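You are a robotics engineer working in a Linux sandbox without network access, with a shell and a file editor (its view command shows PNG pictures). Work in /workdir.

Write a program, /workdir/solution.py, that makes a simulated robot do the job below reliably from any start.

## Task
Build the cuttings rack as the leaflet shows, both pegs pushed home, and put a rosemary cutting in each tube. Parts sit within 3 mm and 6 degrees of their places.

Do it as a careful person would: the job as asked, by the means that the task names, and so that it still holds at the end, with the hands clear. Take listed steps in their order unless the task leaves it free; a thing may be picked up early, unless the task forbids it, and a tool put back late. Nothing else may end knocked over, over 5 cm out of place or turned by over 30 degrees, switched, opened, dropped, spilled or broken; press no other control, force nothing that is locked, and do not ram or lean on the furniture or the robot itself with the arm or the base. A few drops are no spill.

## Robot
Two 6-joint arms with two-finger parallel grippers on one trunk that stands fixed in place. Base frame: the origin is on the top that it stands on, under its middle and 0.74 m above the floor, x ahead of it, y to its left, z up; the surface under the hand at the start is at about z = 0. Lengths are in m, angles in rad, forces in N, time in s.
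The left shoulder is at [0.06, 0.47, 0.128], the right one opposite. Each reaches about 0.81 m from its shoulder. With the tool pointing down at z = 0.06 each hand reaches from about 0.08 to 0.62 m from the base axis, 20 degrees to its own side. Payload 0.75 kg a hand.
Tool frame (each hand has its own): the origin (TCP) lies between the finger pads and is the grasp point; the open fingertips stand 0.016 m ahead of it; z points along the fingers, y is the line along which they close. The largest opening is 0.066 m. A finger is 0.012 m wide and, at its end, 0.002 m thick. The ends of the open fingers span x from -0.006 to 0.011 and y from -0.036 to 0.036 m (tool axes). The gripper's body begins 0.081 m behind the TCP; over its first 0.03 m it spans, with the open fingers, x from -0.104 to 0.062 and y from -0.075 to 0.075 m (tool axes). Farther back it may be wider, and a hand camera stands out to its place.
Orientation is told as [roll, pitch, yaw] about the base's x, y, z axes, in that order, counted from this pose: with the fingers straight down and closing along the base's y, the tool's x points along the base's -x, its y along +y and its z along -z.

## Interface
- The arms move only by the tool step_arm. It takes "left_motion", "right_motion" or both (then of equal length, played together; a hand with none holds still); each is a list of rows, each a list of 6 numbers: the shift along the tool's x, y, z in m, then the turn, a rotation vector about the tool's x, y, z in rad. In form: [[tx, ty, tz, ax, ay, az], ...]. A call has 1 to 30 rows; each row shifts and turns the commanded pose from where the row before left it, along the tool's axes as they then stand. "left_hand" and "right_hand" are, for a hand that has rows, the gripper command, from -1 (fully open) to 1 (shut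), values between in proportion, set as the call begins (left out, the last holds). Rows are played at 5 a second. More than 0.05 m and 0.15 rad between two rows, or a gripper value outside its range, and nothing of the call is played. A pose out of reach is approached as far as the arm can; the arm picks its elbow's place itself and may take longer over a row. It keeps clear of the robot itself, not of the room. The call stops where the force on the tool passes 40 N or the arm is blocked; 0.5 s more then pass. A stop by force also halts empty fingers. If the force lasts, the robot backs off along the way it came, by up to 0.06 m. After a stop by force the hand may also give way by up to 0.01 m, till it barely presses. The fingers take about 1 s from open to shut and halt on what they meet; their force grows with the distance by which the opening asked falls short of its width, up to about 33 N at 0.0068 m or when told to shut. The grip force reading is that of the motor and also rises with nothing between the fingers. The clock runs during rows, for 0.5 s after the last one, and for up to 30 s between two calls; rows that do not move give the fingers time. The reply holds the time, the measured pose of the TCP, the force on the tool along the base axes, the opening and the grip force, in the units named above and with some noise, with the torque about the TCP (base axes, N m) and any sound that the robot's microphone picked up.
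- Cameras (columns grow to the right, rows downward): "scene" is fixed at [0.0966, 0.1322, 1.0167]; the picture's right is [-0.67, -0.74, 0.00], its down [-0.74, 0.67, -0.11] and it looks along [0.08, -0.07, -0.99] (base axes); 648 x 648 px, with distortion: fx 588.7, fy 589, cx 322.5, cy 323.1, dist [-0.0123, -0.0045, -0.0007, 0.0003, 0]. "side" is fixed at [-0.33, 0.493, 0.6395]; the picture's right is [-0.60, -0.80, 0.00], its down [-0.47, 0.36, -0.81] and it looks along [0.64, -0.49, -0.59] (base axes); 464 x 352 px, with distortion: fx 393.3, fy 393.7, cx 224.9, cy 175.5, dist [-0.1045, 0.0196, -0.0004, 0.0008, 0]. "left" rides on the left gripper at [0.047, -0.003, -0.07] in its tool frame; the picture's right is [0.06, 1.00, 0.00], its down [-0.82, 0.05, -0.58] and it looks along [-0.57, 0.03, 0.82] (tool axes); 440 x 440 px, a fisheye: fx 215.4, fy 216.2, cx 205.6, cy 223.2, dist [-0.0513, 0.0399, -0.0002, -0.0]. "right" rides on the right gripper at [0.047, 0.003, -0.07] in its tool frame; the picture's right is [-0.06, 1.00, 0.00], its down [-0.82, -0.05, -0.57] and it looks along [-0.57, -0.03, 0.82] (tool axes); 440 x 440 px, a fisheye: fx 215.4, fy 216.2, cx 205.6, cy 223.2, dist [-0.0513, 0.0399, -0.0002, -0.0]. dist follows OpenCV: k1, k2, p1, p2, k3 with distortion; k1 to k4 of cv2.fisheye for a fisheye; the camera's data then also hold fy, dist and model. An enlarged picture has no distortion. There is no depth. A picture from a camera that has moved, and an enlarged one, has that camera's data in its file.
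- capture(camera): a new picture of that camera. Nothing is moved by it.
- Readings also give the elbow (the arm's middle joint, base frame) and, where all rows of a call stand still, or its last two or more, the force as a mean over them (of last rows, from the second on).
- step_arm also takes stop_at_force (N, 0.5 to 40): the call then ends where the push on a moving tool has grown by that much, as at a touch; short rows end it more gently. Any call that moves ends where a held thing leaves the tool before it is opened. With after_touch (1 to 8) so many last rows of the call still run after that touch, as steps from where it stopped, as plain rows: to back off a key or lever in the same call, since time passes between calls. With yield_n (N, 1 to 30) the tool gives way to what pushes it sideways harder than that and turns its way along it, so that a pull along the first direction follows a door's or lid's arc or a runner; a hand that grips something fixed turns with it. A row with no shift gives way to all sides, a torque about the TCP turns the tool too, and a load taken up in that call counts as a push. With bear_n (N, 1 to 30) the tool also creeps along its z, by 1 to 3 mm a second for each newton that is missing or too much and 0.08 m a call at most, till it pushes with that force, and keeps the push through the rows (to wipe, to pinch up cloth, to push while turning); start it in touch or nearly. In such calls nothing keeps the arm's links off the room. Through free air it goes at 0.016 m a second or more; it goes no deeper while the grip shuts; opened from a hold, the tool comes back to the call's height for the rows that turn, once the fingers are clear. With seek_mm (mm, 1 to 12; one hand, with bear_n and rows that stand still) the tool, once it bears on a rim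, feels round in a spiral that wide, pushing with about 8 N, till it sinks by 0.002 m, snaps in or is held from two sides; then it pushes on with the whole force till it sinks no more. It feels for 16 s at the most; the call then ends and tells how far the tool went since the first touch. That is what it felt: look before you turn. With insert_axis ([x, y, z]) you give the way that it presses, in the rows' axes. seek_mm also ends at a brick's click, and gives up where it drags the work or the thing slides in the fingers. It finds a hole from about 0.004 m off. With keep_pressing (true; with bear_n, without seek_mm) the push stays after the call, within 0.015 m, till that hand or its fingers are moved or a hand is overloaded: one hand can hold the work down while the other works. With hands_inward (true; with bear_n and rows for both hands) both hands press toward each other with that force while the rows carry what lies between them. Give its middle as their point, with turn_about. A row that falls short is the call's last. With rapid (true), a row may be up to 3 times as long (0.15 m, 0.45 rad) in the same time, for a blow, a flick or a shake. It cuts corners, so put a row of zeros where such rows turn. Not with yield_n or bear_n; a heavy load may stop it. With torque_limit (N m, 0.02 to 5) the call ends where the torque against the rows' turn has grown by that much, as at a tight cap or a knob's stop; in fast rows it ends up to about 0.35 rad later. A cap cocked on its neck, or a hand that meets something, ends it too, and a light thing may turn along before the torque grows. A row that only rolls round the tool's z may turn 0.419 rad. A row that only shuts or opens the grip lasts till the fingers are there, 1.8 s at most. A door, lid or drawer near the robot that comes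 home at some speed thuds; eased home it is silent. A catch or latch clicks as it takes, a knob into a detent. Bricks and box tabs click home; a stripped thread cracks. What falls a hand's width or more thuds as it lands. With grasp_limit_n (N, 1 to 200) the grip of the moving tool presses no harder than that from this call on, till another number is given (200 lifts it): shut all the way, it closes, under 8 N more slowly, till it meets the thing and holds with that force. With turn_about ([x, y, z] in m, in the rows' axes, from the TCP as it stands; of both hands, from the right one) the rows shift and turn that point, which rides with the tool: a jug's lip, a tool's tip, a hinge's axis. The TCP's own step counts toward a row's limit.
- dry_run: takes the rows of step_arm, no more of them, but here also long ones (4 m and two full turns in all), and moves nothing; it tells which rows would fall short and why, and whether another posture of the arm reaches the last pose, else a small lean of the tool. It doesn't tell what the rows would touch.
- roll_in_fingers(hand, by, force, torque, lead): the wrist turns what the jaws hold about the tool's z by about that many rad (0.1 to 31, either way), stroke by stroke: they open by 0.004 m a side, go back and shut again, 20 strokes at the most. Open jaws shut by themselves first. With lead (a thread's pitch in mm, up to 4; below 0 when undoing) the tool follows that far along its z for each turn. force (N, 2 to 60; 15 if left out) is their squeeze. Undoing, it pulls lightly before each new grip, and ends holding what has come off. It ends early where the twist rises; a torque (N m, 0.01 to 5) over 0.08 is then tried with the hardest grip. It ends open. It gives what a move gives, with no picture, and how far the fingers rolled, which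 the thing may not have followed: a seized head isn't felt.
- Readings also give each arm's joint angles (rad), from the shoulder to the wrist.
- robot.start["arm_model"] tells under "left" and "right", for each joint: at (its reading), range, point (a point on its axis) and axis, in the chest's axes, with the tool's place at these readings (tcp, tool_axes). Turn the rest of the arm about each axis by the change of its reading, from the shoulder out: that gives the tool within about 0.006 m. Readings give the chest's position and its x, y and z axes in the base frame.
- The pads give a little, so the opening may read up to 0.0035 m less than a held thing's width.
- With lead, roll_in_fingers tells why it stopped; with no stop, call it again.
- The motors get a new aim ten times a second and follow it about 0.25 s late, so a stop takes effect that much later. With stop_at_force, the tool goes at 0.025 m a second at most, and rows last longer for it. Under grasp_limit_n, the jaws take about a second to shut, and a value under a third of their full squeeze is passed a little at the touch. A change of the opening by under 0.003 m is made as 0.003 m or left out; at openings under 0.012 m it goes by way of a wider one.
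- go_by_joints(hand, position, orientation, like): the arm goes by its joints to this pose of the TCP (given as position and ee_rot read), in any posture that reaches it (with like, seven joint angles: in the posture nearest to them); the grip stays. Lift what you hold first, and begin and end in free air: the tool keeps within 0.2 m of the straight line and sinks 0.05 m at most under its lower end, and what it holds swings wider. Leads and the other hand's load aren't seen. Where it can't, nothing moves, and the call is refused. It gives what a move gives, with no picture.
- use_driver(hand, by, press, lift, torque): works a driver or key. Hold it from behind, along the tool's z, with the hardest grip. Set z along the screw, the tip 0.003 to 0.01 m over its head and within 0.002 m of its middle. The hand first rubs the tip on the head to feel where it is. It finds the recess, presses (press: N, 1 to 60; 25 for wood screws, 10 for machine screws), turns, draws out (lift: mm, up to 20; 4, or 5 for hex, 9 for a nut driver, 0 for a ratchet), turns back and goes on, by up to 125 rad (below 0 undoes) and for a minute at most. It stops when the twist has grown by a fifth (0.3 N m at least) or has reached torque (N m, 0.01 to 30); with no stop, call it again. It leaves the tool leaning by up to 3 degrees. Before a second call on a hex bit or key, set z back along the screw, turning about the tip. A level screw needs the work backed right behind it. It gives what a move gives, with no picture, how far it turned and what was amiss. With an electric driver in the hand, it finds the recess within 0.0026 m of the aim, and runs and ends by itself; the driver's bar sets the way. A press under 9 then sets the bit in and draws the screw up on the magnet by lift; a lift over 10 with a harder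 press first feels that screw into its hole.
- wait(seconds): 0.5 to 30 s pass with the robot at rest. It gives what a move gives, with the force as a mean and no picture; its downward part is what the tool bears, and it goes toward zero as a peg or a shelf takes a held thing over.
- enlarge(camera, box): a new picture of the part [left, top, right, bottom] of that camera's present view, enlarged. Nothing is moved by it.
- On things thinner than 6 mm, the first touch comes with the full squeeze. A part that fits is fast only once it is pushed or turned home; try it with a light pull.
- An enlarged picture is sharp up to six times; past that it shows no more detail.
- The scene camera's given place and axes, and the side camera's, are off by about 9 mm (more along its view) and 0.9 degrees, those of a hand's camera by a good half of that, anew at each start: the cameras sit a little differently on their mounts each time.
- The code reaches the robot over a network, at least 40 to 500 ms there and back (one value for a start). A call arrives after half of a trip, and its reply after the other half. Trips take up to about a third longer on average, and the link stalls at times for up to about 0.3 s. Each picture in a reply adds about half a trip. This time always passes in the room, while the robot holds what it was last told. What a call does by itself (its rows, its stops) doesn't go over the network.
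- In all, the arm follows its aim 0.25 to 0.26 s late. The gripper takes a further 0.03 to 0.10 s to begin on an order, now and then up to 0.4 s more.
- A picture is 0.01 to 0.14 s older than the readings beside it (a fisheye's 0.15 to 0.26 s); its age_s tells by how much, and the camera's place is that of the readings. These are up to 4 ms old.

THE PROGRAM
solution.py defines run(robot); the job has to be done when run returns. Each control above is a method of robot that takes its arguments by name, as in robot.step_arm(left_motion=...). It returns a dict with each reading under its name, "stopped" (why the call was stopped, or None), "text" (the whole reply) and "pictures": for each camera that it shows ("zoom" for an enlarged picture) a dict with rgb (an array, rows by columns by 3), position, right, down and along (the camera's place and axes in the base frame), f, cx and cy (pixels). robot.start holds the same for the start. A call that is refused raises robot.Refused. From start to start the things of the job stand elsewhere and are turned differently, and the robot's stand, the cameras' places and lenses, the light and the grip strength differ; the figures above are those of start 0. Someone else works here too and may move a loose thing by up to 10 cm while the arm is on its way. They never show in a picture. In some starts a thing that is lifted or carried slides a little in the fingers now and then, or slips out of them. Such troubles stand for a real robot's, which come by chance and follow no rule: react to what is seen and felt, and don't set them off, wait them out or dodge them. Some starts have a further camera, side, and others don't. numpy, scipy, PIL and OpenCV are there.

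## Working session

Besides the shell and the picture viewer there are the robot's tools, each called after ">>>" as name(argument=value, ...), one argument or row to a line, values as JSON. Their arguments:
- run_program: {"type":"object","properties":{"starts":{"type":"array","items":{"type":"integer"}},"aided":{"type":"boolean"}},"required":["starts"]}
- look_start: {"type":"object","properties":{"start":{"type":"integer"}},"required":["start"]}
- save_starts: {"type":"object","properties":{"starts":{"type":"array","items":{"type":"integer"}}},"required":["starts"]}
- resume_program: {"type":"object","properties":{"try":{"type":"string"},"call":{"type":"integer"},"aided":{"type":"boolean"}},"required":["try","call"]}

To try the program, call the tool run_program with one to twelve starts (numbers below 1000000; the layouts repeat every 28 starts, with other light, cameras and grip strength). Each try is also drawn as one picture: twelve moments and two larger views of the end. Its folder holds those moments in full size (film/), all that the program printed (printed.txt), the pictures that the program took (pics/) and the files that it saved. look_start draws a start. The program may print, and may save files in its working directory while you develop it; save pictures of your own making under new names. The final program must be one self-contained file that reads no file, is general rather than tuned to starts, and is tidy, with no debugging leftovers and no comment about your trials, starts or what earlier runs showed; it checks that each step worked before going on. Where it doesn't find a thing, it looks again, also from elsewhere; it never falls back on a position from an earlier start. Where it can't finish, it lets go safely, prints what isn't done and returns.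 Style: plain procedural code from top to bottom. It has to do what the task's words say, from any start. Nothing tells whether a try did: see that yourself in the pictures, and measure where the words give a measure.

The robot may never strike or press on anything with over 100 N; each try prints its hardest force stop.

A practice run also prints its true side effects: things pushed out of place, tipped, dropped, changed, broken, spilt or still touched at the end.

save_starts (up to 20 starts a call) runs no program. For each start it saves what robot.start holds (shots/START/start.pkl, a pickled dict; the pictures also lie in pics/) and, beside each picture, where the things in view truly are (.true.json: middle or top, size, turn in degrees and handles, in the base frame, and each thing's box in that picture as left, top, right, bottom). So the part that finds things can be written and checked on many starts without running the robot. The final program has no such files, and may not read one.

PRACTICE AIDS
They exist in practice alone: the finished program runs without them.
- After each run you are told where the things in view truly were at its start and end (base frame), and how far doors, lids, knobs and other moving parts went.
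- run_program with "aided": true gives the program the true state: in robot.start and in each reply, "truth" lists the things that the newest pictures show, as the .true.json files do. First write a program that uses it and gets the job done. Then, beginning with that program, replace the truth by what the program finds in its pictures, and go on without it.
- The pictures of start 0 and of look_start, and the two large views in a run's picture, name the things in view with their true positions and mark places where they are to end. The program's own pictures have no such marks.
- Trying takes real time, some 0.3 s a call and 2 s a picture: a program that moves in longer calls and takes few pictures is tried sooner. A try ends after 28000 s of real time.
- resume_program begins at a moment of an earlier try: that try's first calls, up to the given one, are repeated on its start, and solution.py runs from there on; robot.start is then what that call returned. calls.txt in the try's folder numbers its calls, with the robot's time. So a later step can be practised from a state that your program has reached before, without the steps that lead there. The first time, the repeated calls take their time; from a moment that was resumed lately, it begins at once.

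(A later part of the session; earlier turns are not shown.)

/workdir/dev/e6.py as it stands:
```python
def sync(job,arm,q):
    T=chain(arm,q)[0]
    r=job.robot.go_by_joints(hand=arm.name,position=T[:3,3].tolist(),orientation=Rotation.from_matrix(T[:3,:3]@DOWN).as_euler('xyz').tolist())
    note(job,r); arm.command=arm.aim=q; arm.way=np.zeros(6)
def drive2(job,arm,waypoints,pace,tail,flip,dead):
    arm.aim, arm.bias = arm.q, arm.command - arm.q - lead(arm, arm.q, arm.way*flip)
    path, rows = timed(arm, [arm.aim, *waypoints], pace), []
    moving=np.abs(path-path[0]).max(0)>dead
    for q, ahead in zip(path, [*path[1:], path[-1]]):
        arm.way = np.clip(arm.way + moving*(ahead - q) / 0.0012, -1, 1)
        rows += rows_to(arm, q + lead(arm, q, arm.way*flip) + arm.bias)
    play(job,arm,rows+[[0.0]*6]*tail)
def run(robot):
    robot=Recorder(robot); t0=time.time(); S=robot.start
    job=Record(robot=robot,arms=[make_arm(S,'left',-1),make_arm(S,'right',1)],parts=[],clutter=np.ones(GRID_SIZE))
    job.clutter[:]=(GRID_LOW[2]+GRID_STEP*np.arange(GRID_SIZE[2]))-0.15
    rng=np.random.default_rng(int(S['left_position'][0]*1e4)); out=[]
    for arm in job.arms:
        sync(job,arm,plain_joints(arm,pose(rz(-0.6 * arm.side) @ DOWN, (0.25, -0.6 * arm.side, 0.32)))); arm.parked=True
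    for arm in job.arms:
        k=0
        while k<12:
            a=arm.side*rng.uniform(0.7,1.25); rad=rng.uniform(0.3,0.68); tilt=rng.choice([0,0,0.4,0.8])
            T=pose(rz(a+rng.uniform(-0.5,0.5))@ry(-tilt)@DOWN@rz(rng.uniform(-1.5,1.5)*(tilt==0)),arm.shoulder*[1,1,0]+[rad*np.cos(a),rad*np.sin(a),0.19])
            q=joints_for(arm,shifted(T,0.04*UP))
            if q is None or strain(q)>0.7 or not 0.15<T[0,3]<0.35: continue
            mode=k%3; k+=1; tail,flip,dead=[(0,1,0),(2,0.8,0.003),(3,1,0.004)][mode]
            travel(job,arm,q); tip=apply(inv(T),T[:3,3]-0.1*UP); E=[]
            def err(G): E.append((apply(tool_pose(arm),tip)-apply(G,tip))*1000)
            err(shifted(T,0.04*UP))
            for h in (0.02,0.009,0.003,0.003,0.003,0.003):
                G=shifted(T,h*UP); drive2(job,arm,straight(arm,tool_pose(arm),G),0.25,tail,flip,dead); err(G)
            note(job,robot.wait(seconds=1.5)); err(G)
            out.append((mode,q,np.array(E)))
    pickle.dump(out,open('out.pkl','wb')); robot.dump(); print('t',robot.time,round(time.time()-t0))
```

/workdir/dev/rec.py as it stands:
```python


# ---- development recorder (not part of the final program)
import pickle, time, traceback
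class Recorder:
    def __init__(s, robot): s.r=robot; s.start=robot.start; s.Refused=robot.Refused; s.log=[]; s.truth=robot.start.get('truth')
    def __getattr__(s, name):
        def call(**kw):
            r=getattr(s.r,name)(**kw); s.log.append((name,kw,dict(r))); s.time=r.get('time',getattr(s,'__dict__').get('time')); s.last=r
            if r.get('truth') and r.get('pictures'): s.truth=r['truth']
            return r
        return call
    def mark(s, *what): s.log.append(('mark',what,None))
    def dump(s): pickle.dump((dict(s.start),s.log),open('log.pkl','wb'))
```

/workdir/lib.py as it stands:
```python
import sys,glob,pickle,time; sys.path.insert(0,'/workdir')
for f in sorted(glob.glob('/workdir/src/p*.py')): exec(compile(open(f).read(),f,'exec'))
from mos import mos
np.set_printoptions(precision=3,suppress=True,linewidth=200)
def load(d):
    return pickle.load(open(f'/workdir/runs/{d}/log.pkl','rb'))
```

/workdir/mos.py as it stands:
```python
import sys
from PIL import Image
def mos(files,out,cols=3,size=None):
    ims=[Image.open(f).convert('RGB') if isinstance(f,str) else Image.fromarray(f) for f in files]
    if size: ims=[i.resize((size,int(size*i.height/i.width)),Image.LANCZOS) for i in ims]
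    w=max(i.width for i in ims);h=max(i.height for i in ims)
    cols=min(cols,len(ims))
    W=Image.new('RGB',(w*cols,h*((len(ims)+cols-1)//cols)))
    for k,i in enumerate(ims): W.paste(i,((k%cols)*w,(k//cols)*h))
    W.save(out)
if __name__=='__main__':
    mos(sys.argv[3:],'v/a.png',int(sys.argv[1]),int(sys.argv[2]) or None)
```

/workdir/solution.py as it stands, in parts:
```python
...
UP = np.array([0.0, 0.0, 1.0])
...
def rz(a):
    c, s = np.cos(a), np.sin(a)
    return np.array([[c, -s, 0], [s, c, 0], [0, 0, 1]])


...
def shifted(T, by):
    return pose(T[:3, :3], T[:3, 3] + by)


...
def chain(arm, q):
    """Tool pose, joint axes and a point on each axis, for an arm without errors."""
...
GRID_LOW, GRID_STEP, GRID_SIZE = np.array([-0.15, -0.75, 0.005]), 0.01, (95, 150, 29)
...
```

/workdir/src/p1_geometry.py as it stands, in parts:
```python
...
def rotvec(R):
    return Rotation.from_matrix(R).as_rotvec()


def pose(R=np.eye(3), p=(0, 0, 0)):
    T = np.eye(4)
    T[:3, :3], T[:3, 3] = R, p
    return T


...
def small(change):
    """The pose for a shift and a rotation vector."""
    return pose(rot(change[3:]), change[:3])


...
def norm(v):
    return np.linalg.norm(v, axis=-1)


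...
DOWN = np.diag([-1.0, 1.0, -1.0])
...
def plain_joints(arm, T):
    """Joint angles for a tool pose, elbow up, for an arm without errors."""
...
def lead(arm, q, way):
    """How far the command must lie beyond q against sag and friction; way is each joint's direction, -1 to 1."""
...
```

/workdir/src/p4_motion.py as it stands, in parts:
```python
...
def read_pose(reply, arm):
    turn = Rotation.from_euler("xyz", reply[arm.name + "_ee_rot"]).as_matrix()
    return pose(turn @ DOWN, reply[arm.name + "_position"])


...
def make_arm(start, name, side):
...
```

>>> run_program(
  starts=[2,3],
  aided=true,
)

```text
start 2: the program ran to its end; ended at 469 s after 195 calls; force stops 0; side effects: none; picture: runs/011_start2/film.png
truly, at the start (base frame, m): slate base middle [0.262, 0.131, 0.012], turned -73.0 degrees; oak rail middle [0.401, 0.088, 0.008], turned -93.0 degrees; oak upright middle [0.376, 0.315, 0.081], turned -90.0 degrees; walnut peg middle [0.261, 0.324, 0.05], turned -80.0 degrees; clear tube middle [0.226, 0.375, 0.067], turned -90.0 degrees; clear tube middle [0.286, 0.375, 0.067], turned -90.0 degrees; clear tube middle [0.346, 0.375, 0.067], turned -90.0 degrees; clear tube middle [0.406, 0.375, 0.067], turned -90.0 degrees; oak upright middle [0.376, -0.115, 0.091], turned -90.0 degrees; walnut peg middle [0.296, -0.126, 0.06], turned -79.0 degrees; corked cutting middle [0.065, -0.24, 0.015], turned 157.0 degrees; corked cutting middle [0.26, -0.303, 0.014], turned -178.0 degrees; corked cutting middle [0.485, -0.208, 0.015], turned -170.0 degrees; corked cutting middle [0.149, -0.198, 0.015], turned 122.0 degrees; rack leaflet middle [0.611, 0.07, 0.133], turned -89.0 degrees; water tank middle [0.399, -0.305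, 0.05], turned -90.0 degrees
truly, at the end (base frame, m): slate base middle [0.262, 0.131, 0.012], turned -73.0 degrees; oak rail middle [0.401, 0.088, 0.008], turned -93.0 degrees; oak upright middle [0.376, 0.315, 0.081], turned -90.0 degrees; walnut peg middle [0.261, 0.324, 0.05], turned -80.0 degrees; clear tube middle [0.226, 0.375, 0.067], turned -90.0 degrees; clear tube middle [0.286, 0.375, 0.067], turned -90.0 degrees; clear tube middle [0.346, 0.375, 0.067], turned -90.0 degrees; clear tube middle [0.406, 0.375, 0.067], turned -90.0 degrees; oak upright middle [0.376, -0.115, 0.091], turned -90.0 degrees; walnut peg middle [0.296, -0.126, 0.06], turned -79.0 degrees; corked cutting middle [0.065, -0.24, 0.015], turned 157.0 degrees; corked cutting middle [0.26, -0.303, 0.014], turned -178.0 degrees; corked cutting middle [0.485, -0.208, 0.015], turned -170.0 degrees; corked cutting middle [0.149, -0.198, 0.015], turned 122.0 degrees; water tank middle [0.399, -0.305, 0.05], turned -90.0 degrees; pipe cross middle [0.284, -0.415, 0.021], turned -90.0 degrees
t 469.0 405

start 3: the program ran to its end; ended at 430 s after 195 calls; force stops 0; side effects: none; picture: runs/011_start3/film.png
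truly, at the start (base frame, m): slate base middle [0.256, 0.05, 0.012], turned -90.0 degrees; oak rail middle [0.377, 0.053, 0.008], turned -102.0 degrees; oak upright middle [0.376, 0.265, 0.081], turned -90.0 degrees; walnut peg middle [0.281, 0.265, 0.05], turned 112.0 degrees; clear tube middle [0.226, 0.325, 0.067], turned -90.0 degrees; clear tube middle [0.286, 0.325, 0.067], turned -90.0 degrees; clear tube middle [0.346, 0.325, 0.067], turned -90.0 degrees; clear tube middle [0.406, 0.325, 0.067], turned -90.0 degrees; oak upright middle [0.376, -0.165, 0.091], turned -90.0 degrees; walnut peg middle [0.292, -0.173, 0.06], turned -105.0 degrees; corked cutting middle [0.32, -0.306, 0.015], turned -117.0 degrees; corked cutting middle [0.136, -0.104, 0.015], turned -11.0 degrees; corked cutting middle [0.503, -0.219, 0.015], turned -175.0 degrees; corked cutting middle [0.211, -0.31, 0.015], turned 99.0 degrees; rack leaflet middle [0.58, 0.108, 0.133], turned -97.0 degrees; water tank middle [0.399, -0.355, 0.05], turned -90.0 degrees
truly, at the end (base frame, m): slate base middle [0.256, 0.05, 0.012], turned -90.0 degrees; oak rail middle [0.377, 0.053, 0.008], turned -102.0 degrees; oak upright middle [0.376, 0.265, 0.081], turned -90.0 degrees; walnut peg middle [0.281, 0.265, 0.05], turned 112.0 degrees; clear tube middle [0.226, 0.325, 0.067], turned -90.0 degrees; clear tube middle [0.286, 0.325, 0.067], turned -90.0 degrees; clear tube middle [0.346, 0.325, 0.067], turned -90.0 degrees; clear tube middle [0.406, 0.325, 0.067], turned -90.0 degrees; oak upright middle [0.376, -0.165, 0.091], turned -90.0 degrees; walnut peg middle [0.292, -0.173, 0.06], turned -105.0 degrees; corked cutting middle [0.32, -0.306, 0.015], turned -117.0 degrees; corked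 cutting middle [0.136, -0.104, 0.015], turned -11.0 degrees; corked cutting middle [0.503, -0.219, 0.015], turned -175.0 degrees; corked cutting middle [0.211, -0.31, 0.015], turned 99.0 degrees; water tank middle [0.399, -0.355, 0.05], turned -90.0 degrees; pipe cross middle [0.284, -0.465, 0.021], turned -90.0 degrees
t 430.0 387
```

```bash
cd /workdir; cat > b10.py <<'E'
from lib import *
np.set_printoptions(precision=1,floatmode='fixed',sign=' ')
O=sum([pickle.load(open(f,'rb')) for f in glob.glob(f'runs/{sys.argv[1]}_*/out.pkl')],[])
for m in sorted({o[0] for o in O}):
    E=np.array([o[2] for o in O if o[0]==m]); l=norm(E[...,:2])
    print(m,len(E),'lat rms',np.sqrt((l**2).mean(0)),'max',l.max(0),'z rms',np.sqrt((E[...,2]**2).mean(0)),'zmean',E[...,2].mean(0))
E
python3 b10.py 011
```

```text
0 16 lat rms [ 2.5  1.6  1.2  1.2  1.3  1.5  1.6  1.7] max [ 5.1  2.8  2.8  2.5  2.6  2.9  2.9  3.3] z rms [ 4.2  0.9  0.7  1.3  1.5  0.9  1.0  1.1] zmean [ 2.8  0.3  0.1 -0.4 -0.7  0.1  0.5  0.5]
1 16 lat rms [ 1.6  1.6  1.1  1.0  1.5  1.7  1.6  1.7] max [ 2.7  3.1  2.0  1.7  3.5  4.1  2.8  3.0] z rms [ 0.7  1.6  1.2  0.7  1.5  1.8  1.1  1.3] zmean [ 0.4  0.4  0.2  0.3 -1.0 -0.9 -0.1  0.3]
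2 16 lat rms [ 2.4  1.6  1.5  1.2  1.3  2.1  2.7  2.9] max [ 4.4  2.9  2.6  2.3  2.5  3.9  5.1  5.6] z rms [ 2.2  0.9  0.9  0.7  1.2  2.2  1.8  2.1] zmean [ 0.2  0.3 -0.4 -0.0 -1.1 -1.8 -0.1  0.1]
```

```bash
cd /workdir; cat > b9.py <<'E'
from lib import *
np.set_printoptions(precision=1,floatmode='fixed',sign=' ',formatter={'float':lambda v:'%5.1f'%v})
for d in sys.argv[1:]:
    S,L=load(d); arms={n:make_arm(S,n,s) for n,s in(('left',-1),('right',1))}
    C={n:read_pose(S,a) for n,a in arms.items()}; prev={}
    for name,kw,r in L:
        if name=='go_by_joints': C[kw['hand']]=pose(Rotation.from_euler('xyz',kw['orientation']).as_matrix()@DOWN,kw['position'])
        if name=='wait':
            a=arms[last]; q=plain_joints(a,read_pose(r,a)); print('wait',' '*42,'dq',(q-prev[last])*1000); prev[last]=q
        if name!='step_arm': continue
        for n,a in arms.items():
            if n+'_motion' in kw:
                c0=plain_joints(a,C[n]); last=n
                for row in kw[n+'_motion']: C[n]=C[n]@small(np.array(row))
                c=plain_joints(a,C[n]); q=plain_joints(a,read_pose(r,a))
                if np.abs(c-c0).max()<0.15: print(n[0],len(kw[n+'_motion']),'dcmd',(c-c0)*1000,'dq',(q-prev[n])*1000,'e',(c-q-lead(a,q,0))*1000)
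                else: print(n[0],'big',q,' '*42,'e',(c-q-lead(a,q,0))*1000,(lead(a,q,1)-lead(a,q,0))[1:3]*1000)
                prev[n]=q
E
python3 b9.py 011_start2 | head -56
```

```text
l big [  1.1   0.2   1.4   0.1   1.2  -0.4]                                            e [  2.1  22.2  -6.9   0.8  -4.1  -4.4] [ 18.3   7.7]
l 7 dcmd [ -0.5  17.8  89.0   1.4 -71.4 -11.8] dq [  2.3  17.5  79.3   1.4 -76.9 -11.6] e [ -0.7  22.6   2.7   0.8   1.5  -4.6]
l 5 dcmd [ -7.9   3.2  27.0   2.6 -29.7  -6.1] dq [ -8.3   3.7  24.0   4.1 -26.6 -15.0] e [ -0.2  22.2   5.6  -0.7  -1.6   4.4]
l 4 dcmd [ 11.7   1.7  20.1  -0.0 -22.2  12.5] dq [  9.6   6.0  17.1   0.4 -19.1  17.5] e [  1.9  18.0   8.5  -1.1  -4.7  -0.7]
l 4 dcmd [ -9.5 -41.0   2.9  -1.3  -3.1 -18.7] dq [ -5.6  -5.3   7.1  -0.8  -6.4 -15.1] e [ -2.1 -17.7   4.4  -1.6  -1.4  -4.3]
l 4 dcmd [  6.4  16.9 -19.4   1.5  12.9  10.0] dq [ -0.3   0.0  -6.7   1.6   7.5  -0.1] e [  4.6  -0.8  -8.3  -1.8   4.1   5.9]
l 4 dcmd [  3.4  16.8  17.9  -4.4 -13.7   3.3] dq [  2.1  -0.3   3.3  -4.1  -6.8   1.7] e [  5.9  16.4   6.3  -2.0  -2.8   7.5]
wait                                            dq [  0.4   0.0   2.7   0.0  -2.7   0.0]
l big [  0.8  -0.3   1.9  -0.2   1.1   0.4]                                            e [  4.2 -16.2   9.3  -9.0   6.8   9.1] [ 14.4   7.7]
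l 8 dcmd [  9.2   1.8  66.7  -8.8 -77.0  13.5] dq [  5.1  -0.1  66.7  -5.7 -66.7  11.8] e [  8.3 -14.4   9.1 -12.1  -3.6  10.7]
l 7 dcmd [ -0.6  30.3  31.9  -6.6 -39.6   8.6] dq [  4.0   0.9  31.6 -12.9 -37.0  12.8] e [  3.7  15.0   9.3  -5.8  -6.2   6.5]
l 6 dcmd [ -9.2   9.9  17.2   9.7 -22.9  -0.3] dq [ -7.0  12.5  14.9   5.4 -21.5   5.7] e [  1.5  12.5  11.4  -1.6  -7.6   0.5]
l 6 dcmd [  2.4  -2.5   2.2  -1.2  -1.4 -11.4] dq [  0.9   2.1   5.1  -0.2  -7.3  -7.3] e [  3.0   7.9   8.5  -2.6  -1.7  -3.7]
l 6 dcmd [  1.5 -27.7  -2.9  -1.0  13.6   1.3] dq [  2.2  -1.9   1.0  -3.4   9.9  -4.6] e [  2.3 -17.9   4.5  -0.2   2.0   2.2]
l 6 dcmd [ -0.7  -2.8 -16.0   2.4 -11.6  11.3] dq [  1.1  -1.2  -8.1   0.0  -5.8  11.7] e [  0.4 -19.4  -3.3   2.1  -3.8   1.8]
wait                                            dq [  1.3  -2.0  -0.5  -1.2  -1.4   1.5]
l big [  0.7  -0.4   2.2   0.6   0.8  -0.9]                                            e [  0.7 -13.7   6.9   2.0  -3.0  -2.2] [ 13.6   8.0]
l 9 dcmd [  1.6  46.8  49.4  45.6 -57.9 -59.6] dq [ -3.5  19.1  48.8  53.8 -50.1 -69.2] e [  5.8  14.0   7.2  -6.1 -10.8   7.4]
l 8 dcmd [ 10.9  12.0  29.4  22.2 -39.0 -30.1] dq [ 10.3  14.9  24.9  19.9 -35.2 -26.4] e [  6.4  11.3  11.5  -3.7 -14.6   3.8]
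l 7 dcmd [-11.0   4.2  19.8  20.5 -20.7 -26.9] dq [ -6.9   1.4  25.3  21.6 -26.3 -25.6] e [  2.3  14.0   5.7  -4.7  -9.0   2.5]
l 7 dcmd [  1.7   2.8 -21.0  -1.1  15.2  -1.3] dq [  1.1   6.1 -12.9 -13.2   6.9   4.2] e [  2.9  10.8  -2.4   7.5  -0.7  -3.0]
l 7 dcmd [  0.6  -3.3  22.6  12.2  -1.3  -5.4] dq [  2.0  -0.3  13.4  15.8  -0.4  -8.6] e [  1.4   7.8   6.7   3.8  -1.6   0.2]
l 7 dcmd [ -1.4  -3.0 -21.6  -3.7  -0.9   3.2] dq [  0.3   1.4 -12.8  -7.9   0.3  12.4] e [ -0.3   3.6  -2.0   8.0  -2.8  -9.1]
wait                                            dq [  0.5  -1.1   0.2   0.1  -2.4   0.7]
l big [  1.2  -0.1   1.8  -0.5   0.7   0.7]                                            e [  6.8  17.4  -5.4  -9.4   0.6  11.7] [ 16.7   8.2]
l 6 dcmd [  1.8  25.3  64.3 -53.9 -66.3  68.7] dq [  0.7  25.0  47.2 -43.0 -62.8  57.7] e [  7.9  17.8  11.3 -20.3  -3.0  22.8]
l 5 dcmd [  1.1  10.7  26.7 -38.8 -25.0  44.7] dq [  5.1   9.6  30.5 -54.7 -21.3  63.3] e [  3.8  18.9   7.2  -4.4  -6.8   4.2]
l 4 dcmd [ -9.8   7.3   9.8  -0.7 -20.6   1.2] dq [ -3.1   8.8   8.5  -7.0 -21.7   6.0] e [ -2.9  17.5   8.4   1.8  -5.6  -0.7]
l 4 dcmd [ -0.9 -21.3   1.2  13.0   5.7 -11.6] dq [ -4.4   0.3   1.4  19.2   0.1 -15.3] e [  0.6  -4.2   8.2  -4.4  -0.1   3.0]
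l 4 dcmd [  9.3 -15.3  -1.2 -19.8   5.2  17.2] dq [  4.2  -0.8   0.5  -9.9  10.1   9.1] e [  5.6 -18.8   6.4 -14.2  -5.0  11.1]
l 4 dcmd [ -2.6  -1.0  -5.2  -3.0 -17.8   1.3] dq [ -0.2  -3.3   0.6 -11.2 -22.0   4.3] e [  3.2 -16.5   0.8  -6.2  -0.8   8.0]
wait                                            dq [  1.2  -0.8   0.2  -5.0   0.6   7.0]
l big [  0.8  -0.2   1.8   0.2   1.2  -0.5]                                            e [ -0.7 -17.6  -3.0   4.2  -0.7  -2.7] [ 14.9   7.7]
l 8 dcmd [  1.2   2.7  79.3   4.5 -82.6 -10.3] dq [ -4.4  -3.1  67.3  15.3 -75.5 -21.5] e [  4.8 -11.9   9.0  -6.7  -7.8   8.5]
l 7 dcmd [ 10.2  34.9  31.5 -12.4 -35.9   8.8] dq [  8.7   9.9  32.0 -16.5 -39.6   6.5] e [  6.4  13.2   8.3  -2.5  -4.0  10.8]
l 6 dcmd [ -7.7   4.9  16.1  17.3 -16.3 -13.1] dq [ -0.1   3.2  16.2  11.3 -12.7  -1.6] e [ -1.2  14.9   8.0   3.5  -7.6  -0.7]
l 6 dcmd [ -2.9   1.7  -0.2   0.6  -3.6  -6.0] dq [ -4.9   2.8   0.9   2.4  -2.8  -6.4] e [  0.8  13.8   6.9   1.7  -8.5  -0.3]
l 6 dcmd [  1.9  -1.1  -1.1  -1.8  -0.8   0.3] dq [ -0.7  -0.1   1.1   0.4  -0.9  -1.0] e [  3.4  12.7   4.8  -0.6  -8.5   1.1]
l 6 dcmd [  2.7  -1.1  -2.2  -2.2   0.0   1.4] dq [  0.2  -0.0   1.0   1.8  -5.9  -1.0] e [  5.9  11.7   1.6  -4.6  -2.6   3.4]
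wait                                            dq [  0.8   1.1  -0.6  -1.8   0.9   2.5]
l big [  1.2   0.0   1.6  -0.1   1.1   0.3]                                            e [ 10.9  21.6  -8.9  -9.8   3.4  14.3] [ 17.0   7.8]
l 9 dcmd [ -0.1  13.7  80.6  -3.6 -77.7  14.3] dq [  4.5  13.6  69.8  -7.9 -76.9  17.5] e [  6.3  21.8   1.8  -5.4   2.6  11.0]
l 8 dcmd [-10.4   4.6  26.7   2.2 -26.8   1.2] dq [ -4.0   8.4  21.3  -0.9 -22.5   6.0] e [ -0.1  18.0   7.0  -2.3  -1.7   6.2]
l 7 dcmd [ -0.6  -0.8  21.8   1.8 -23.7  -2.4] dq [ -2.7   1.1  18.9   1.1 -16.3  -1.1] e [  2.0  16.1   9.8  -1.6  -9.2   4.9]
l 7 dcmd [  2.1  -1.9   2.9   0.7  -7.5  -1.2] dq [  0.1  -0.4   5.0   2.8 -12.7   1.8] e [  4.1  14.6   7.7  -3.7  -3.9   1.9]
l 7 dcmd [  2.0  -1.5  -2.1  -2.1  14.8  -3.0] dq [  0.4   0.5   5.3  -1.8   9.2  -7.4] e [  5.7  12.6   0.3  -4.0   1.7   6.3]
l 7 dcmd [  1.7  -2.0 -22.7  -0.3  -4.0   4.4] dq [  1.9   0.8 -17.3  -1.7   2.5   3.0] e [  5.5  10.0  -5.0  -2.6  -4.9   7.8]
wait                                            dq [  1.0  -0.0  -1.8  -0.9   0.0   1.2]
l big [  1.1   0.3   1.1   0.2   1.3  -0.5]                                            e [  0.7  18.4  -0.4   0.6  -2.4  -3.1] [ 19.5   7.7]
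l 6 dcmd [ -3.8   2.6  89.9  -1.3 -74.4 -16.4] dq [ -4.7   1.8  77.9   2.4 -71.6 -22.3] e [  1.7  19.3  11.7  -3.0  -5.2   2.8]
l 5 dcmd [  3.2   1.2  32.9  -0.4 -29.1  -1.5] dq [ -0.1   3.6  28.6   0.5 -21.1  -5.1] e [  5.0  16.9  15.9  -3.8 -13.2   6.5]
l 4 dcmd [  3.6 -26.9  23.0   2.2 -27.2  -0.4] dq [  1.5  -0.8  34.1   3.0 -38.4  -1.1] e [  7.0  -9.2   4.7  -4.7  -2.0   7.1]
l 4 dcmd [ -1.6 -13.8 -26.5  -7.7  20.8   2.6] dq [  1.5   1.2 -25.8  -7.7  28.0   4.1] e [  3.9 -24.2   4.0  -4.6  -9.2   5.7]
l 4 dcmd [ -5.6  -2.7  30.0  11.4 -26.4  -5.4] dq [  0.0  -4.3  19.4   0.6 -23.1   0.9] e [ -1.8 -22.7  14.6   6.2 -12.5  -0.5]
l 4 dcmd [ -2.0  39.8 -20.1   5.1  15.9  -4.3] dq [ -2.3   0.8  -0.8   8.2   1.9  -4.4] e [ -1.5  16.3  -4.7   3.1   1.6  -0.4]
wait                                            dq [ -0.8  -0.4   0.4   1.4  -1.6  -1.3]Traceback (most recent call last):
  File "/workdir/b9.py", line 16, in <module>
    if np.abs(c-c0).max()<0.15: print(n[0],len(kw[n+'_motion']),'dcmd',(c-c0)*1000,'dq',(q-prev[n])*1000,'e',(c-q-lead(a,q,0))*1000)
                                ~~~~~^^^^^^^^^^^^^^^^^^^^^^^^^^^^^^^^^^^^^^^^^^^^^^^^^^^^^^^^^^^^^^^^^^^^^^^^^^^^^^^^^^^^^^^^^^^^^^^
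BrokenPipeError: [Errno 32] Broken pipe
```

```bash
cd /workdir; python3 - <<'E'
s=open('dev/e6.py').read()
s=s[:s.index('def drive2')]+'''
def run(robot):
    robot=Recorder(robot); t0=time.time(); S=robot.start
    job=Record(robot=robot,arms=[make_arm(S,'left',-1),make_arm(S,'right',1)],parts=[],clutter=np.ones(GRID_SIZE))
    for arm in job.arms:
        sync(job,arm,plain_joints(arm,pose(rz(-0.6 * arm.side) @ DOWN, (0.25, -0.6 * arm.side, 0.32)))); arm.parked=True
    arm=job.arms[0]; A=pose(DOWN,(0.28,0.12,0.23)); sync(job,arm,plain_joints(arm,A)); out={}
    def go(d,n,**kw): return read_pose(robot.step_arm(left_motion=[[d[0]/n,d[1]/n,d[2]/n,0,0,0]]*n,**kw),arm)
    def pair(n,**kw):
        B=go((0,0,0.03),n,**kw); return B,go((0,0,-0.03),n,**kw)
    out['fast']=[pair(2) for k in range(8)]
    out['slow']=[pair(12) for k in range(8)]
    out['saf']=[pair(2,stop_at_force=40) for k in range(8)]
    out['zero']=[(go((0,0,0),3),) for k in range(10)]
    def gj(T): sync(job,arm,plain_joints(arm,T)); return chain(arm,arm.q)[0]
    out['goj']=[(gj(shifted(A,-0.03*UP)),gj(A)) for k in range(6)]
    out['rampy']=[(go((0,0.0005,0),2),) for k in range(20)]
    out['rampz']=[(go((0,0,0.001),2),) for k in range(24)]
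    pickle.dump(out,open('out.pkl','wb')); robot.dump(); print('t',robot.time,round(time.time()-t0))
'''
open('dev/e7.py','w').write(s)
E
cat src/p[1-5]*.py dev/rec.py dev/e7.py > solution.py
```

```text
(no output)
```

>>> run_program(
  starts=[2],
  aided=true,
)

```text
start 2: the program ran to its end; ended at 208 s after 117 calls; force stops 0; side effects: none; picture: runs/012_start2/film.png
truly, at the start (base frame, m): slate base middle [0.262, 0.131, 0.012], turned -73.0 degrees; oak rail middle [0.401, 0.088, 0.008], turned -93.0 degrees; oak upright middle [0.376, 0.315, 0.081], turned -90.0 degrees; walnut peg middle [0.261, 0.324, 0.05], turned -80.0 degrees; clear tube middle [0.226, 0.375, 0.067], turned -90.0 degrees; clear tube middle [0.286, 0.375, 0.067], turned -90.0 degrees; clear tube middle [0.346, 0.375, 0.067], turned -90.0 degrees; clear tube middle [0.406, 0.375, 0.067], turned -90.0 degrees; oak upright middle [0.376, -0.115, 0.091], turned -90.0 degrees; walnut peg middle [0.296, -0.126, 0.06], turned -79.0 degrees; corked cutting middle [0.065, -0.24, 0.015], turned 157.0 degrees; corked cutting middle [0.26, -0.303, 0.014], turned -178.0 degrees; corked cutting middle [0.485, -0.208, 0.015], turned -170.0 degrees; corked cutting middle [0.149, -0.198, 0.015], turned 122.0 degrees; rack leaflet middle [0.611, 0.07, 0.133], turned -89.0 degrees; water tank middle [0.399, -0.305, 0.05], turned -90.0 degrees
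truly, at the end (base frame, m): slate base middle [0.262, 0.131, 0.012], turned -73.0 degrees; oak rail middle [0.401, 0.088, 0.008], turned -93.0 degrees; oak upright middle [0.376, 0.315, 0.081], turned -90.0 degrees; walnut peg middle [0.261, 0.324, 0.05], turned -80.0 degrees; clear tube middle [0.226, 0.375, 0.067], turned -90.0 degrees; clear tube middle [0.286, 0.375, 0.067], turned -90.0 degrees; clear tube middle [0.346, 0.375, 0.067], turned -90.0 degrees; clear tube middle [0.406, 0.375, 0.067], turned -90.0 degrees; oak upright middle [0.376, -0.115, 0.091], turned -90.0 degrees; walnut peg middle [0.296, -0.126, 0.06], turned -79.0 degrees; corked cutting middle [0.065, -0.24, 0.015], turned 157.0 degrees; corked cutting middle [0.26, -0.303, 0.014], turned -178.0 degrees; corked cutting middle [0.485, -0.208, 0.015], turned -170.0 degrees; corked cutting middle [0.149, -0.198, 0.015], turned 122.0 degrees; waterer base middle [0.309, -0.65, 0.022], turned -90.0 degrees; rack leaflet middle [0.611, 0.07, 0.133], turned -89.0 degrees
t 207.6 135
```

```bash
cd /workdir; cat > b11.py <<'E'
from lib import *
np.set_printoptions(formatter={'float':lambda v:'%5.1f'%v})
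O=pickle.load(open(glob.glob(f'runs/{sys.argv[1]}_*/out.pkl')[0],'rb')); A=pose(DOWN,(0.28,0.12,0.23))
for k,v in O.items():
    print(k)
    for j in range(len(v[0])):
        P=np.array([[*(t[j][:3,3]-A[:3,3]),*rotvec(t[j][:3,:3]@DOWN)] for t in v])*1000
        for c in range(3): print('  ','xyz'[c],P[:,c], ' rot sd %.1f'%P[:,3+c].std())
E
python3 b11.py 012
```

```text
fast
   x [ -0.5  -0.3  -0.4   0.2  -0.2   0.3   0.4   0.5]  rot sd 1.4
   y [  0.7   0.6   0.3  -0.1   0.7   0.0  -0.4  -0.7]  rot sd 0.9
   z [-30.5 -31.0 -30.1 -29.9 -31.8 -30.4 -30.5 -31.6]  rot sd 0.7
   x [ -0.6  -0.9  -1.0  -0.4  -0.2  -0.3   0.4   0.2]  rot sd 1.2
   y [  1.5   1.3   1.6   1.7   1.0   1.1   0.2   0.4]  rot sd 0.7
   z [ -5.3  -6.5  -7.2  -6.2  -6.2  -7.3  -6.4  -6.8]  rot sd 0.4
slow
   x [  0.1  -0.2   0.2   0.1  -0.1  -0.1   0.1   0.0]  rot sd 0.3
   y [  0.2   0.4  -0.1  -0.1  -0.4  -0.3  -0.7  -0.4]  rot sd 0.7
   z [-34.0 -34.2 -33.6 -34.1 -33.6 -34.9 -33.4 -34.5]  rot sd 0.3
   x [ -0.3  -0.3  -0.2  -0.3  -0.4  -0.3  -0.4  -0.3]  rot sd 1.2
   y [  1.3   1.1   0.9   0.9   0.7   0.8   0.1   0.5]  rot sd 0.7
   z [ -7.8  -9.4  -8.0  -8.2  -8.8  -9.0  -8.5  -9.1]  rot sd 0.0
saf
   x [  0.2   0.3   0.6   0.5   0.1   0.9   0.6   0.4]  rot sd 1.6
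   y [ -0.2  -0.3  -0.8  -0.6  -0.3  -1.1  -0.8   0.0]  rot sd 1.0
   z [-35.0 -35.2 -34.3 -34.7 -35.9 -33.5 -33.8 -36.5]  rot sd 0.0
   x [ -0.4  -0.2   0.3   0.2   0.1   0.2  -0.2   0.1]  rot sd 1.6
   y [  0.8   0.4   0.6   0.6   0.2   0.5   1.2   0.7]  rot sd 1.2
   z [-11.6 -11.8  -9.6 -10.1  -9.4 -10.0 -11.8 -10.6]  rot sd 0.0
zero
   x [  0.0   0.1   0.1   0.1   0.1   0.1   0.1   0.1   0.1  -0.2]  rot sd 1.0
   y [  0.6   0.4   0.2   0.1  -0.1  -0.2  -0.2  -0.3  -0.3  -0.4]  rot sd 0.9
   z [-10.1  -9.9  -9.6  -9.4  -9.2  -9.0  -8.9  -8.8  -8.7  -8.7]  rot sd 1.0
goj
   x [  0.1   0.0   0.1  -0.1  -0.1   0.2]  rot sd 0.0
   y [ -0.9  -0.9  -0.9  -0.7  -1.0  -0.8]  rot sd 0.0
   z [-34.7 -34.8 -34.3 -34.6 -34.8 -34.5]  rot sd 0.0
   x [ -0.5  -0.4  -0.6  -0.6  -0.2  -0.2]  rot sd 0.9
   y [ -0.0   0.2   0.4   0.2  -0.2   0.3]  rot sd 0.8
   z [-10.6 -11.6 -11.6 -11.5 -10.6 -11.2]  rot sd 0.0
rampy
   x [ -0.4  -0.2  -0.1  -0.1  -0.1   0.0  -0.3  -0.3   0.2   0.1   0.1   0.0   0.5   0.4   0.4   0.4   0.4   0.4   0.4   0.1]  rot sd 3.5
   y [  0.1   0.0   0.0   0.1   0.2   0.3   0.8   1.0   1.5   1.9   2.3   2.7   3.4   3.6   3.8   3.9   4.1   4.3   4.4   4.7]  rot sd 2.7
   z [-10.2  -9.9  -9.7  -9.7  -9.8  -9.8 -10.4 -10.5 -10.4 -10.8 -11.3 -11.7 -12.4 -12.4 -12.5 -12.6 -12.5 -12.5 -12.4 -12.9]  rot sd 0.4
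rampz
   x [  0.1   0.6   0.5   0.8   0.7   0.7   0.8   0.5   0.5   0.4   0.5   0.6   0.6   0.8   0.4   0.3   0.5   0.4   0.4   0.3   0.4   0.4   0.4   0.6]  rot sd 2.2
   y [  4.9   5.8   6.0   5.7   6.0   6.0   5.8   6.3   6.3   5.9   5.9   6.6   6.7   6.5   6.8   7.0   7.0   6.9   7.0   7.1   7.3   7.0   7.3   6.9]  rot sd 1.4
   z [-13.9 -15.0 -16.3 -16.4 -18.0 -18.1 -18.4 -20.4 -20.6 -21.0 -22.1 -24.1 -24.1 -24.5 -26.8 -26.9 -27.7 -28.9 -29.0 -30.0 -31.9 -32.8 -33.2 -33.4]  rot sd 0.0
```

```bash
cd /workdir; cat > b12.py <<'E'
from lib import *
np.set_printoptions(formatter={'float':lambda v:'%5.1f'%v})
S,L=load(sys.argv[1]); a=make_arm(S,'left',-1); C=None
for k,(name,kw,r) in enumerate(L):
    if name=='go_by_joints':
        if kw['hand']!='left': continue
        C=pose(Rotation.from_euler('xyz',kw['orientation']).as_matrix()@DOWN,kw['position'])
    else:
        for row in kw['left_motion']: C=C@small(np.array(row))
    T=read_pose(r,a)
    if k<8 or k%6<2: print(k,name[:4],'%5.1f'%r['time'],'c',(C[:3,3]-[0.28,0.12,0.23])*1000,'err',(T-C)[:3,3]*1000,'e',(plain_joints(a,C)-plain_joints(a,T))*1000,'F',np.array(r['left_force']))
print(L[5][2]['text'][:300])
E
python3 b12.py 012_start2
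```

```text
0 go_b   2.4 c [-30.0 480.0  90.0] err [  3.3   2.0  -9.7] e [ -2.6 -23.1 -15.2   2.1   6.3   1.0] F [  0.8   0.5  -2.4]
2 go_b   8.2 c [  0.0   0.0   0.0] err [ -0.7   3.9  -5.2] e [  3.9  -1.4 -15.6  -0.5  -4.6   2.0] F [ -3.0   5.7  -2.2]
3 step   9.5 c [  0.0   0.0 -30.0] err [ -0.5   0.7  -0.5] e [  0.6  -1.9   0.9  -1.6  -5.9  -1.3] F [  1.0  -0.7   2.0]
4 step  10.8 c [  0.0   0.0   0.0] err [ -0.6   1.5  -5.3] e [  1.8  -2.8 -13.8  -2.3   3.4   0.7] F [ -2.9   5.5  -2.0]
5 step  12.2 c [  0.0   0.0 -30.0] err [ -0.3   0.6  -1.0] e [  1.3  -3.0   0.7  -2.4  -5.2   0.4] F [  1.0  -0.6   3.0]
6 step  13.5 c [  0.0   0.0   0.0] err [ -0.9   1.3  -6.5] e [  0.4  -3.9 -16.4  -1.2   5.3  -0.6] F [ -3.1   5.6  -3.2]
7 step  14.9 c [  0.0   0.0 -30.0] err [ -0.4   0.3  -0.1] e [  0.6  -5.1   6.7  -2.2 -11.2   0.7] F [ -0.2  -1.9   2.7]
12 step  21.7 c [  0.0   0.0   0.0] err [ -0.2   1.0  -6.2] e [  1.7  -5.6 -13.0  -1.8   4.5  -0.3] F [ -3.0   5.0  -3.7]
13 step  23.0 c [  0.0   0.0 -30.0] err [  0.3  -0.0  -0.4] e [  2.2  -6.1   7.1  -3.3  -8.9   0.3] F [  1.0  -1.7   2.1]
18 step  29.7 c [  0.0   0.0   0.0] err [  0.2   0.4  -6.8] e [  1.8  -8.1 -11.6  -1.8   5.6  -0.3] F [ -3.8   4.8  -3.0]
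19 step  33.1 c [  0.0   0.0 -30.0] err [  0.1   0.2  -4.0] e [  1.3 -10.0   0.4  -1.8  -4.5  -0.6] F [  1.7  -2.6   2.3]
24 step  49.8 c [  0.0   0.0   0.0] err [ -0.2   0.9  -8.0] e [  2.4 -10.6 -12.2  -3.3   1.8   0.3] F [ -3.2   4.6  -2.9]
25 step  53.2 c [  0.0   0.0 -30.0] err [  0.1  -0.1  -4.1] e [  1.5 -12.2   3.1  -2.9  -6.9  -0.3] F [  1.1  -2.8   1.9]
30 step  70.0 c [  0.0   0.0   0.0] err [ -0.3   0.8  -9.0] e [  1.8 -13.8 -11.2  -2.9  -0.5  -0.2] F [ -3.4   3.5  -3.0]
31 step  73.3 c [  0.0   0.0 -30.0] err [  0.1  -0.7  -3.4] e [  0.7 -13.9   7.8  -2.9  -9.9  -0.1] F [  0.8  -2.8   2.1]
36 step  87.7 c [  0.0   0.0   0.0] err [ -0.4   0.8 -11.6] e [  1.4 -13.9 -19.7  -2.4   7.3  -0.6] F [ -2.3   3.7  -3.5]
37 step  89.8 c [  0.0   0.0 -30.0] err [  0.3  -0.3  -5.2] e [  2.0 -13.7   1.6  -3.8  -4.4   0.3] F [  1.5  -1.3   2.3]
42 step 100.5 c [  0.0   0.0   0.0] err [  0.2   0.6 -10.1] e [  2.4 -14.2 -14.2  -2.6   4.3   0.5] F [ -1.6   3.8  -3.2]
43 step 102.6 c [  0.0   0.0 -30.0] err [  0.1  -0.3  -5.9] e [  1.1 -14.7   0.5  -2.7  -4.1  -0.7] F [  1.7  -2.3   2.4]
48 step 113.5 c [  0.0   0.0   0.0] err [ -0.2   1.2 -11.8] e [  2.6 -15.0 -18.8  -3.0   4.8   0.7] F [ -2.6   2.8  -3.6]
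49 step 115.6 c [  0.0   0.0 -30.0] err [  0.4  -0.0  -6.5] e [  2.7 -15.8   0.0  -3.9  -4.4   1.0] F [  1.7  -2.7   1.9]
54 step 123.8 c [  0.0   0.0   0.0] err [  0.1   0.1  -9.4] e [  1.7 -14.0 -12.1  -2.8   4.3  -0.3] F [ -1.5   2.0  -1.6]
55 step 125.4 c [  0.0   0.0   0.0] err [  0.1  -0.1  -9.2] e [  1.4 -14.6 -10.5  -2.8   3.4  -0.6] F [ -1.2   1.3  -1.6]
60 step 133.1 c [  0.0   0.0   0.0] err [ -0.2  -0.4  -8.7] e [  0.7 -14.4  -9.1  -3.3   2.6   0.6] F [ -0.6   1.8  -0.4]
61 go_b 134.3 c [  0.0   0.0 -30.0] err [  0.1  -0.9  -4.7] e [  0.4 -16.2   6.7  -2.7  -8.7   0.5] F [  2.4  -2.6   1.6]
66 go_b 140.6 c [  0.0   0.0   0.0] err [ -0.6   0.4 -11.6] e [  0.4 -14.7 -18.5  -2.4   6.9   0.5] F [ -1.3   3.4  -4.0]
67 go_b 141.8 c [  0.0   0.0 -30.0] err [ -0.1  -0.7  -4.6] e [  0.2 -15.2   5.7  -2.7  -8.7   0.4] F [  1.7  -1.6   2.1]
72 go_b 148.3 c [  0.0   0.0   0.0] err [ -0.2   0.3 -11.2] e [  1.5 -16.2 -15.1  -3.2   4.5   1.6] F [ -2.0   2.8  -3.3]
73 step 149.6 c [  0.0   0.5   0.0] err [ -0.4  -0.4 -10.2] e [ -0.6 -17.3 -10.3  -1.5   1.8  -0.5] F [ -2.8   2.8  -2.8]
78 step 156.5 c [  0.0   3.0   0.0] err [  0.0  -2.7  -9.8] e [ -2.2 -23.9   0.1  -2.6  -0.3  -4.2] F [  0.8  -1.3   0.1]
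79 step 157.8 c [  0.0   3.5   0.0] err [ -0.3  -2.7 -10.4] e [ -2.6 -25.2  -0.1  -3.2  -1.5  -4.5] F [  1.9  -4.0   2.0]
84 step 164.6 c [  0.0   6.0   0.0] err [  0.0  -3.3 -11.7] e [ -3.0 -30.6   2.8  -2.7  -3.5  -4.9] F [  4.6  -4.8   2.9]
85 step 166.0 c [  0.0   6.5   0.0] err [  0.5  -3.1 -12.4] e [ -1.2 -32.3   2.7  -3.8  -3.6  -3.1] F [  3.0  -4.6   3.3]
90 step 172.7 c [  0.0   9.0   0.0] err [  0.4  -4.7 -12.5] e [ -4.1 -38.1  10.1  -2.7  -7.0  -5.9] F [  1.7  -3.3   1.5]
91 step 174.0 c [  0.0   9.5   0.0] err [  0.4  -5.1 -12.4] e [ -4.6 -39.3  12.1  -2.7  -7.7  -6.4] F [  1.5  -3.4  -0.3]
96 step 180.7 c [  0.0  10.0  -4.0] err [  0.8  -4.3 -12.4] e [ -2.8 -38.0  10.3  -2.6  -7.2  -4.6] F [  2.0  -4.8   1.6]
97 step 182.0 c [  0.0  10.0  -5.0] err [  0.7  -4.0 -13.0] e [ -2.6 -37.0   6.9  -2.6  -4.8  -4.4] F [  2.1  -4.6   2.8]
102 step 188.9 c [  0.0  10.0 -10.0] err [  0.4  -4.1 -11.0] e [ -2.8 -36.0  12.2  -3.7  -9.4  -4.6] F [  2.6  -5.4   2.5]
103 step 190.2 c [  0.0  10.0 -11.0] err [  0.5  -4.1 -11.1] e [ -2.9 -34.4   9.6  -3.1  -5.7  -4.7] F [  2.6  -4.9   2.8]
108 step 197.0 c [  0.0  10.0 -16.0] err [  0.3  -3.0 -10.9] e [ -1.6 -33.1   8.5  -3.6  -8.6  -3.3] F [  2.6  -4.1   1.5]
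109 step 198.3 c [  0.0  10.0 -17.0] err [  0.5  -3.0 -10.7] e [ -2.0 -32.8   8.7  -2.0  -8.1  -3.7] F [  2.7  -5.7   2.8]
114 step 204.9 c [  0.0  10.0 -22.0] err [  0.4  -3.0 -10.8] e [ -1.7 -31.9   7.2  -3.0  -5.8  -3.4] F [  1.9  -3.7   1.5]
115 step 206.3 c [  0.0  10.0 -23.0] err [  0.4  -2.7 -10.2] e [ -1.3 -31.0   7.9  -3.0  -7.4  -3.0] F [  3.0  -3.8   1.9]
time: 12.2
left_position: [0.2797, 0.1206, 0.199]
left_ee_rot: [0.005, 0.006, 0.001]
left_force: [1.0, -0.6, 3.0]
left_wrist_torque: [0.14, 0.03, -0.05]
left_opening: 0.0659
left_grip_force: 0.0
left_joint angles: [1.009, 0.188, 0.0, 1.424, 0.002, 1.536, 1.009]
left_elbow: [0.121, 0.373, 0.4121]
rig
```

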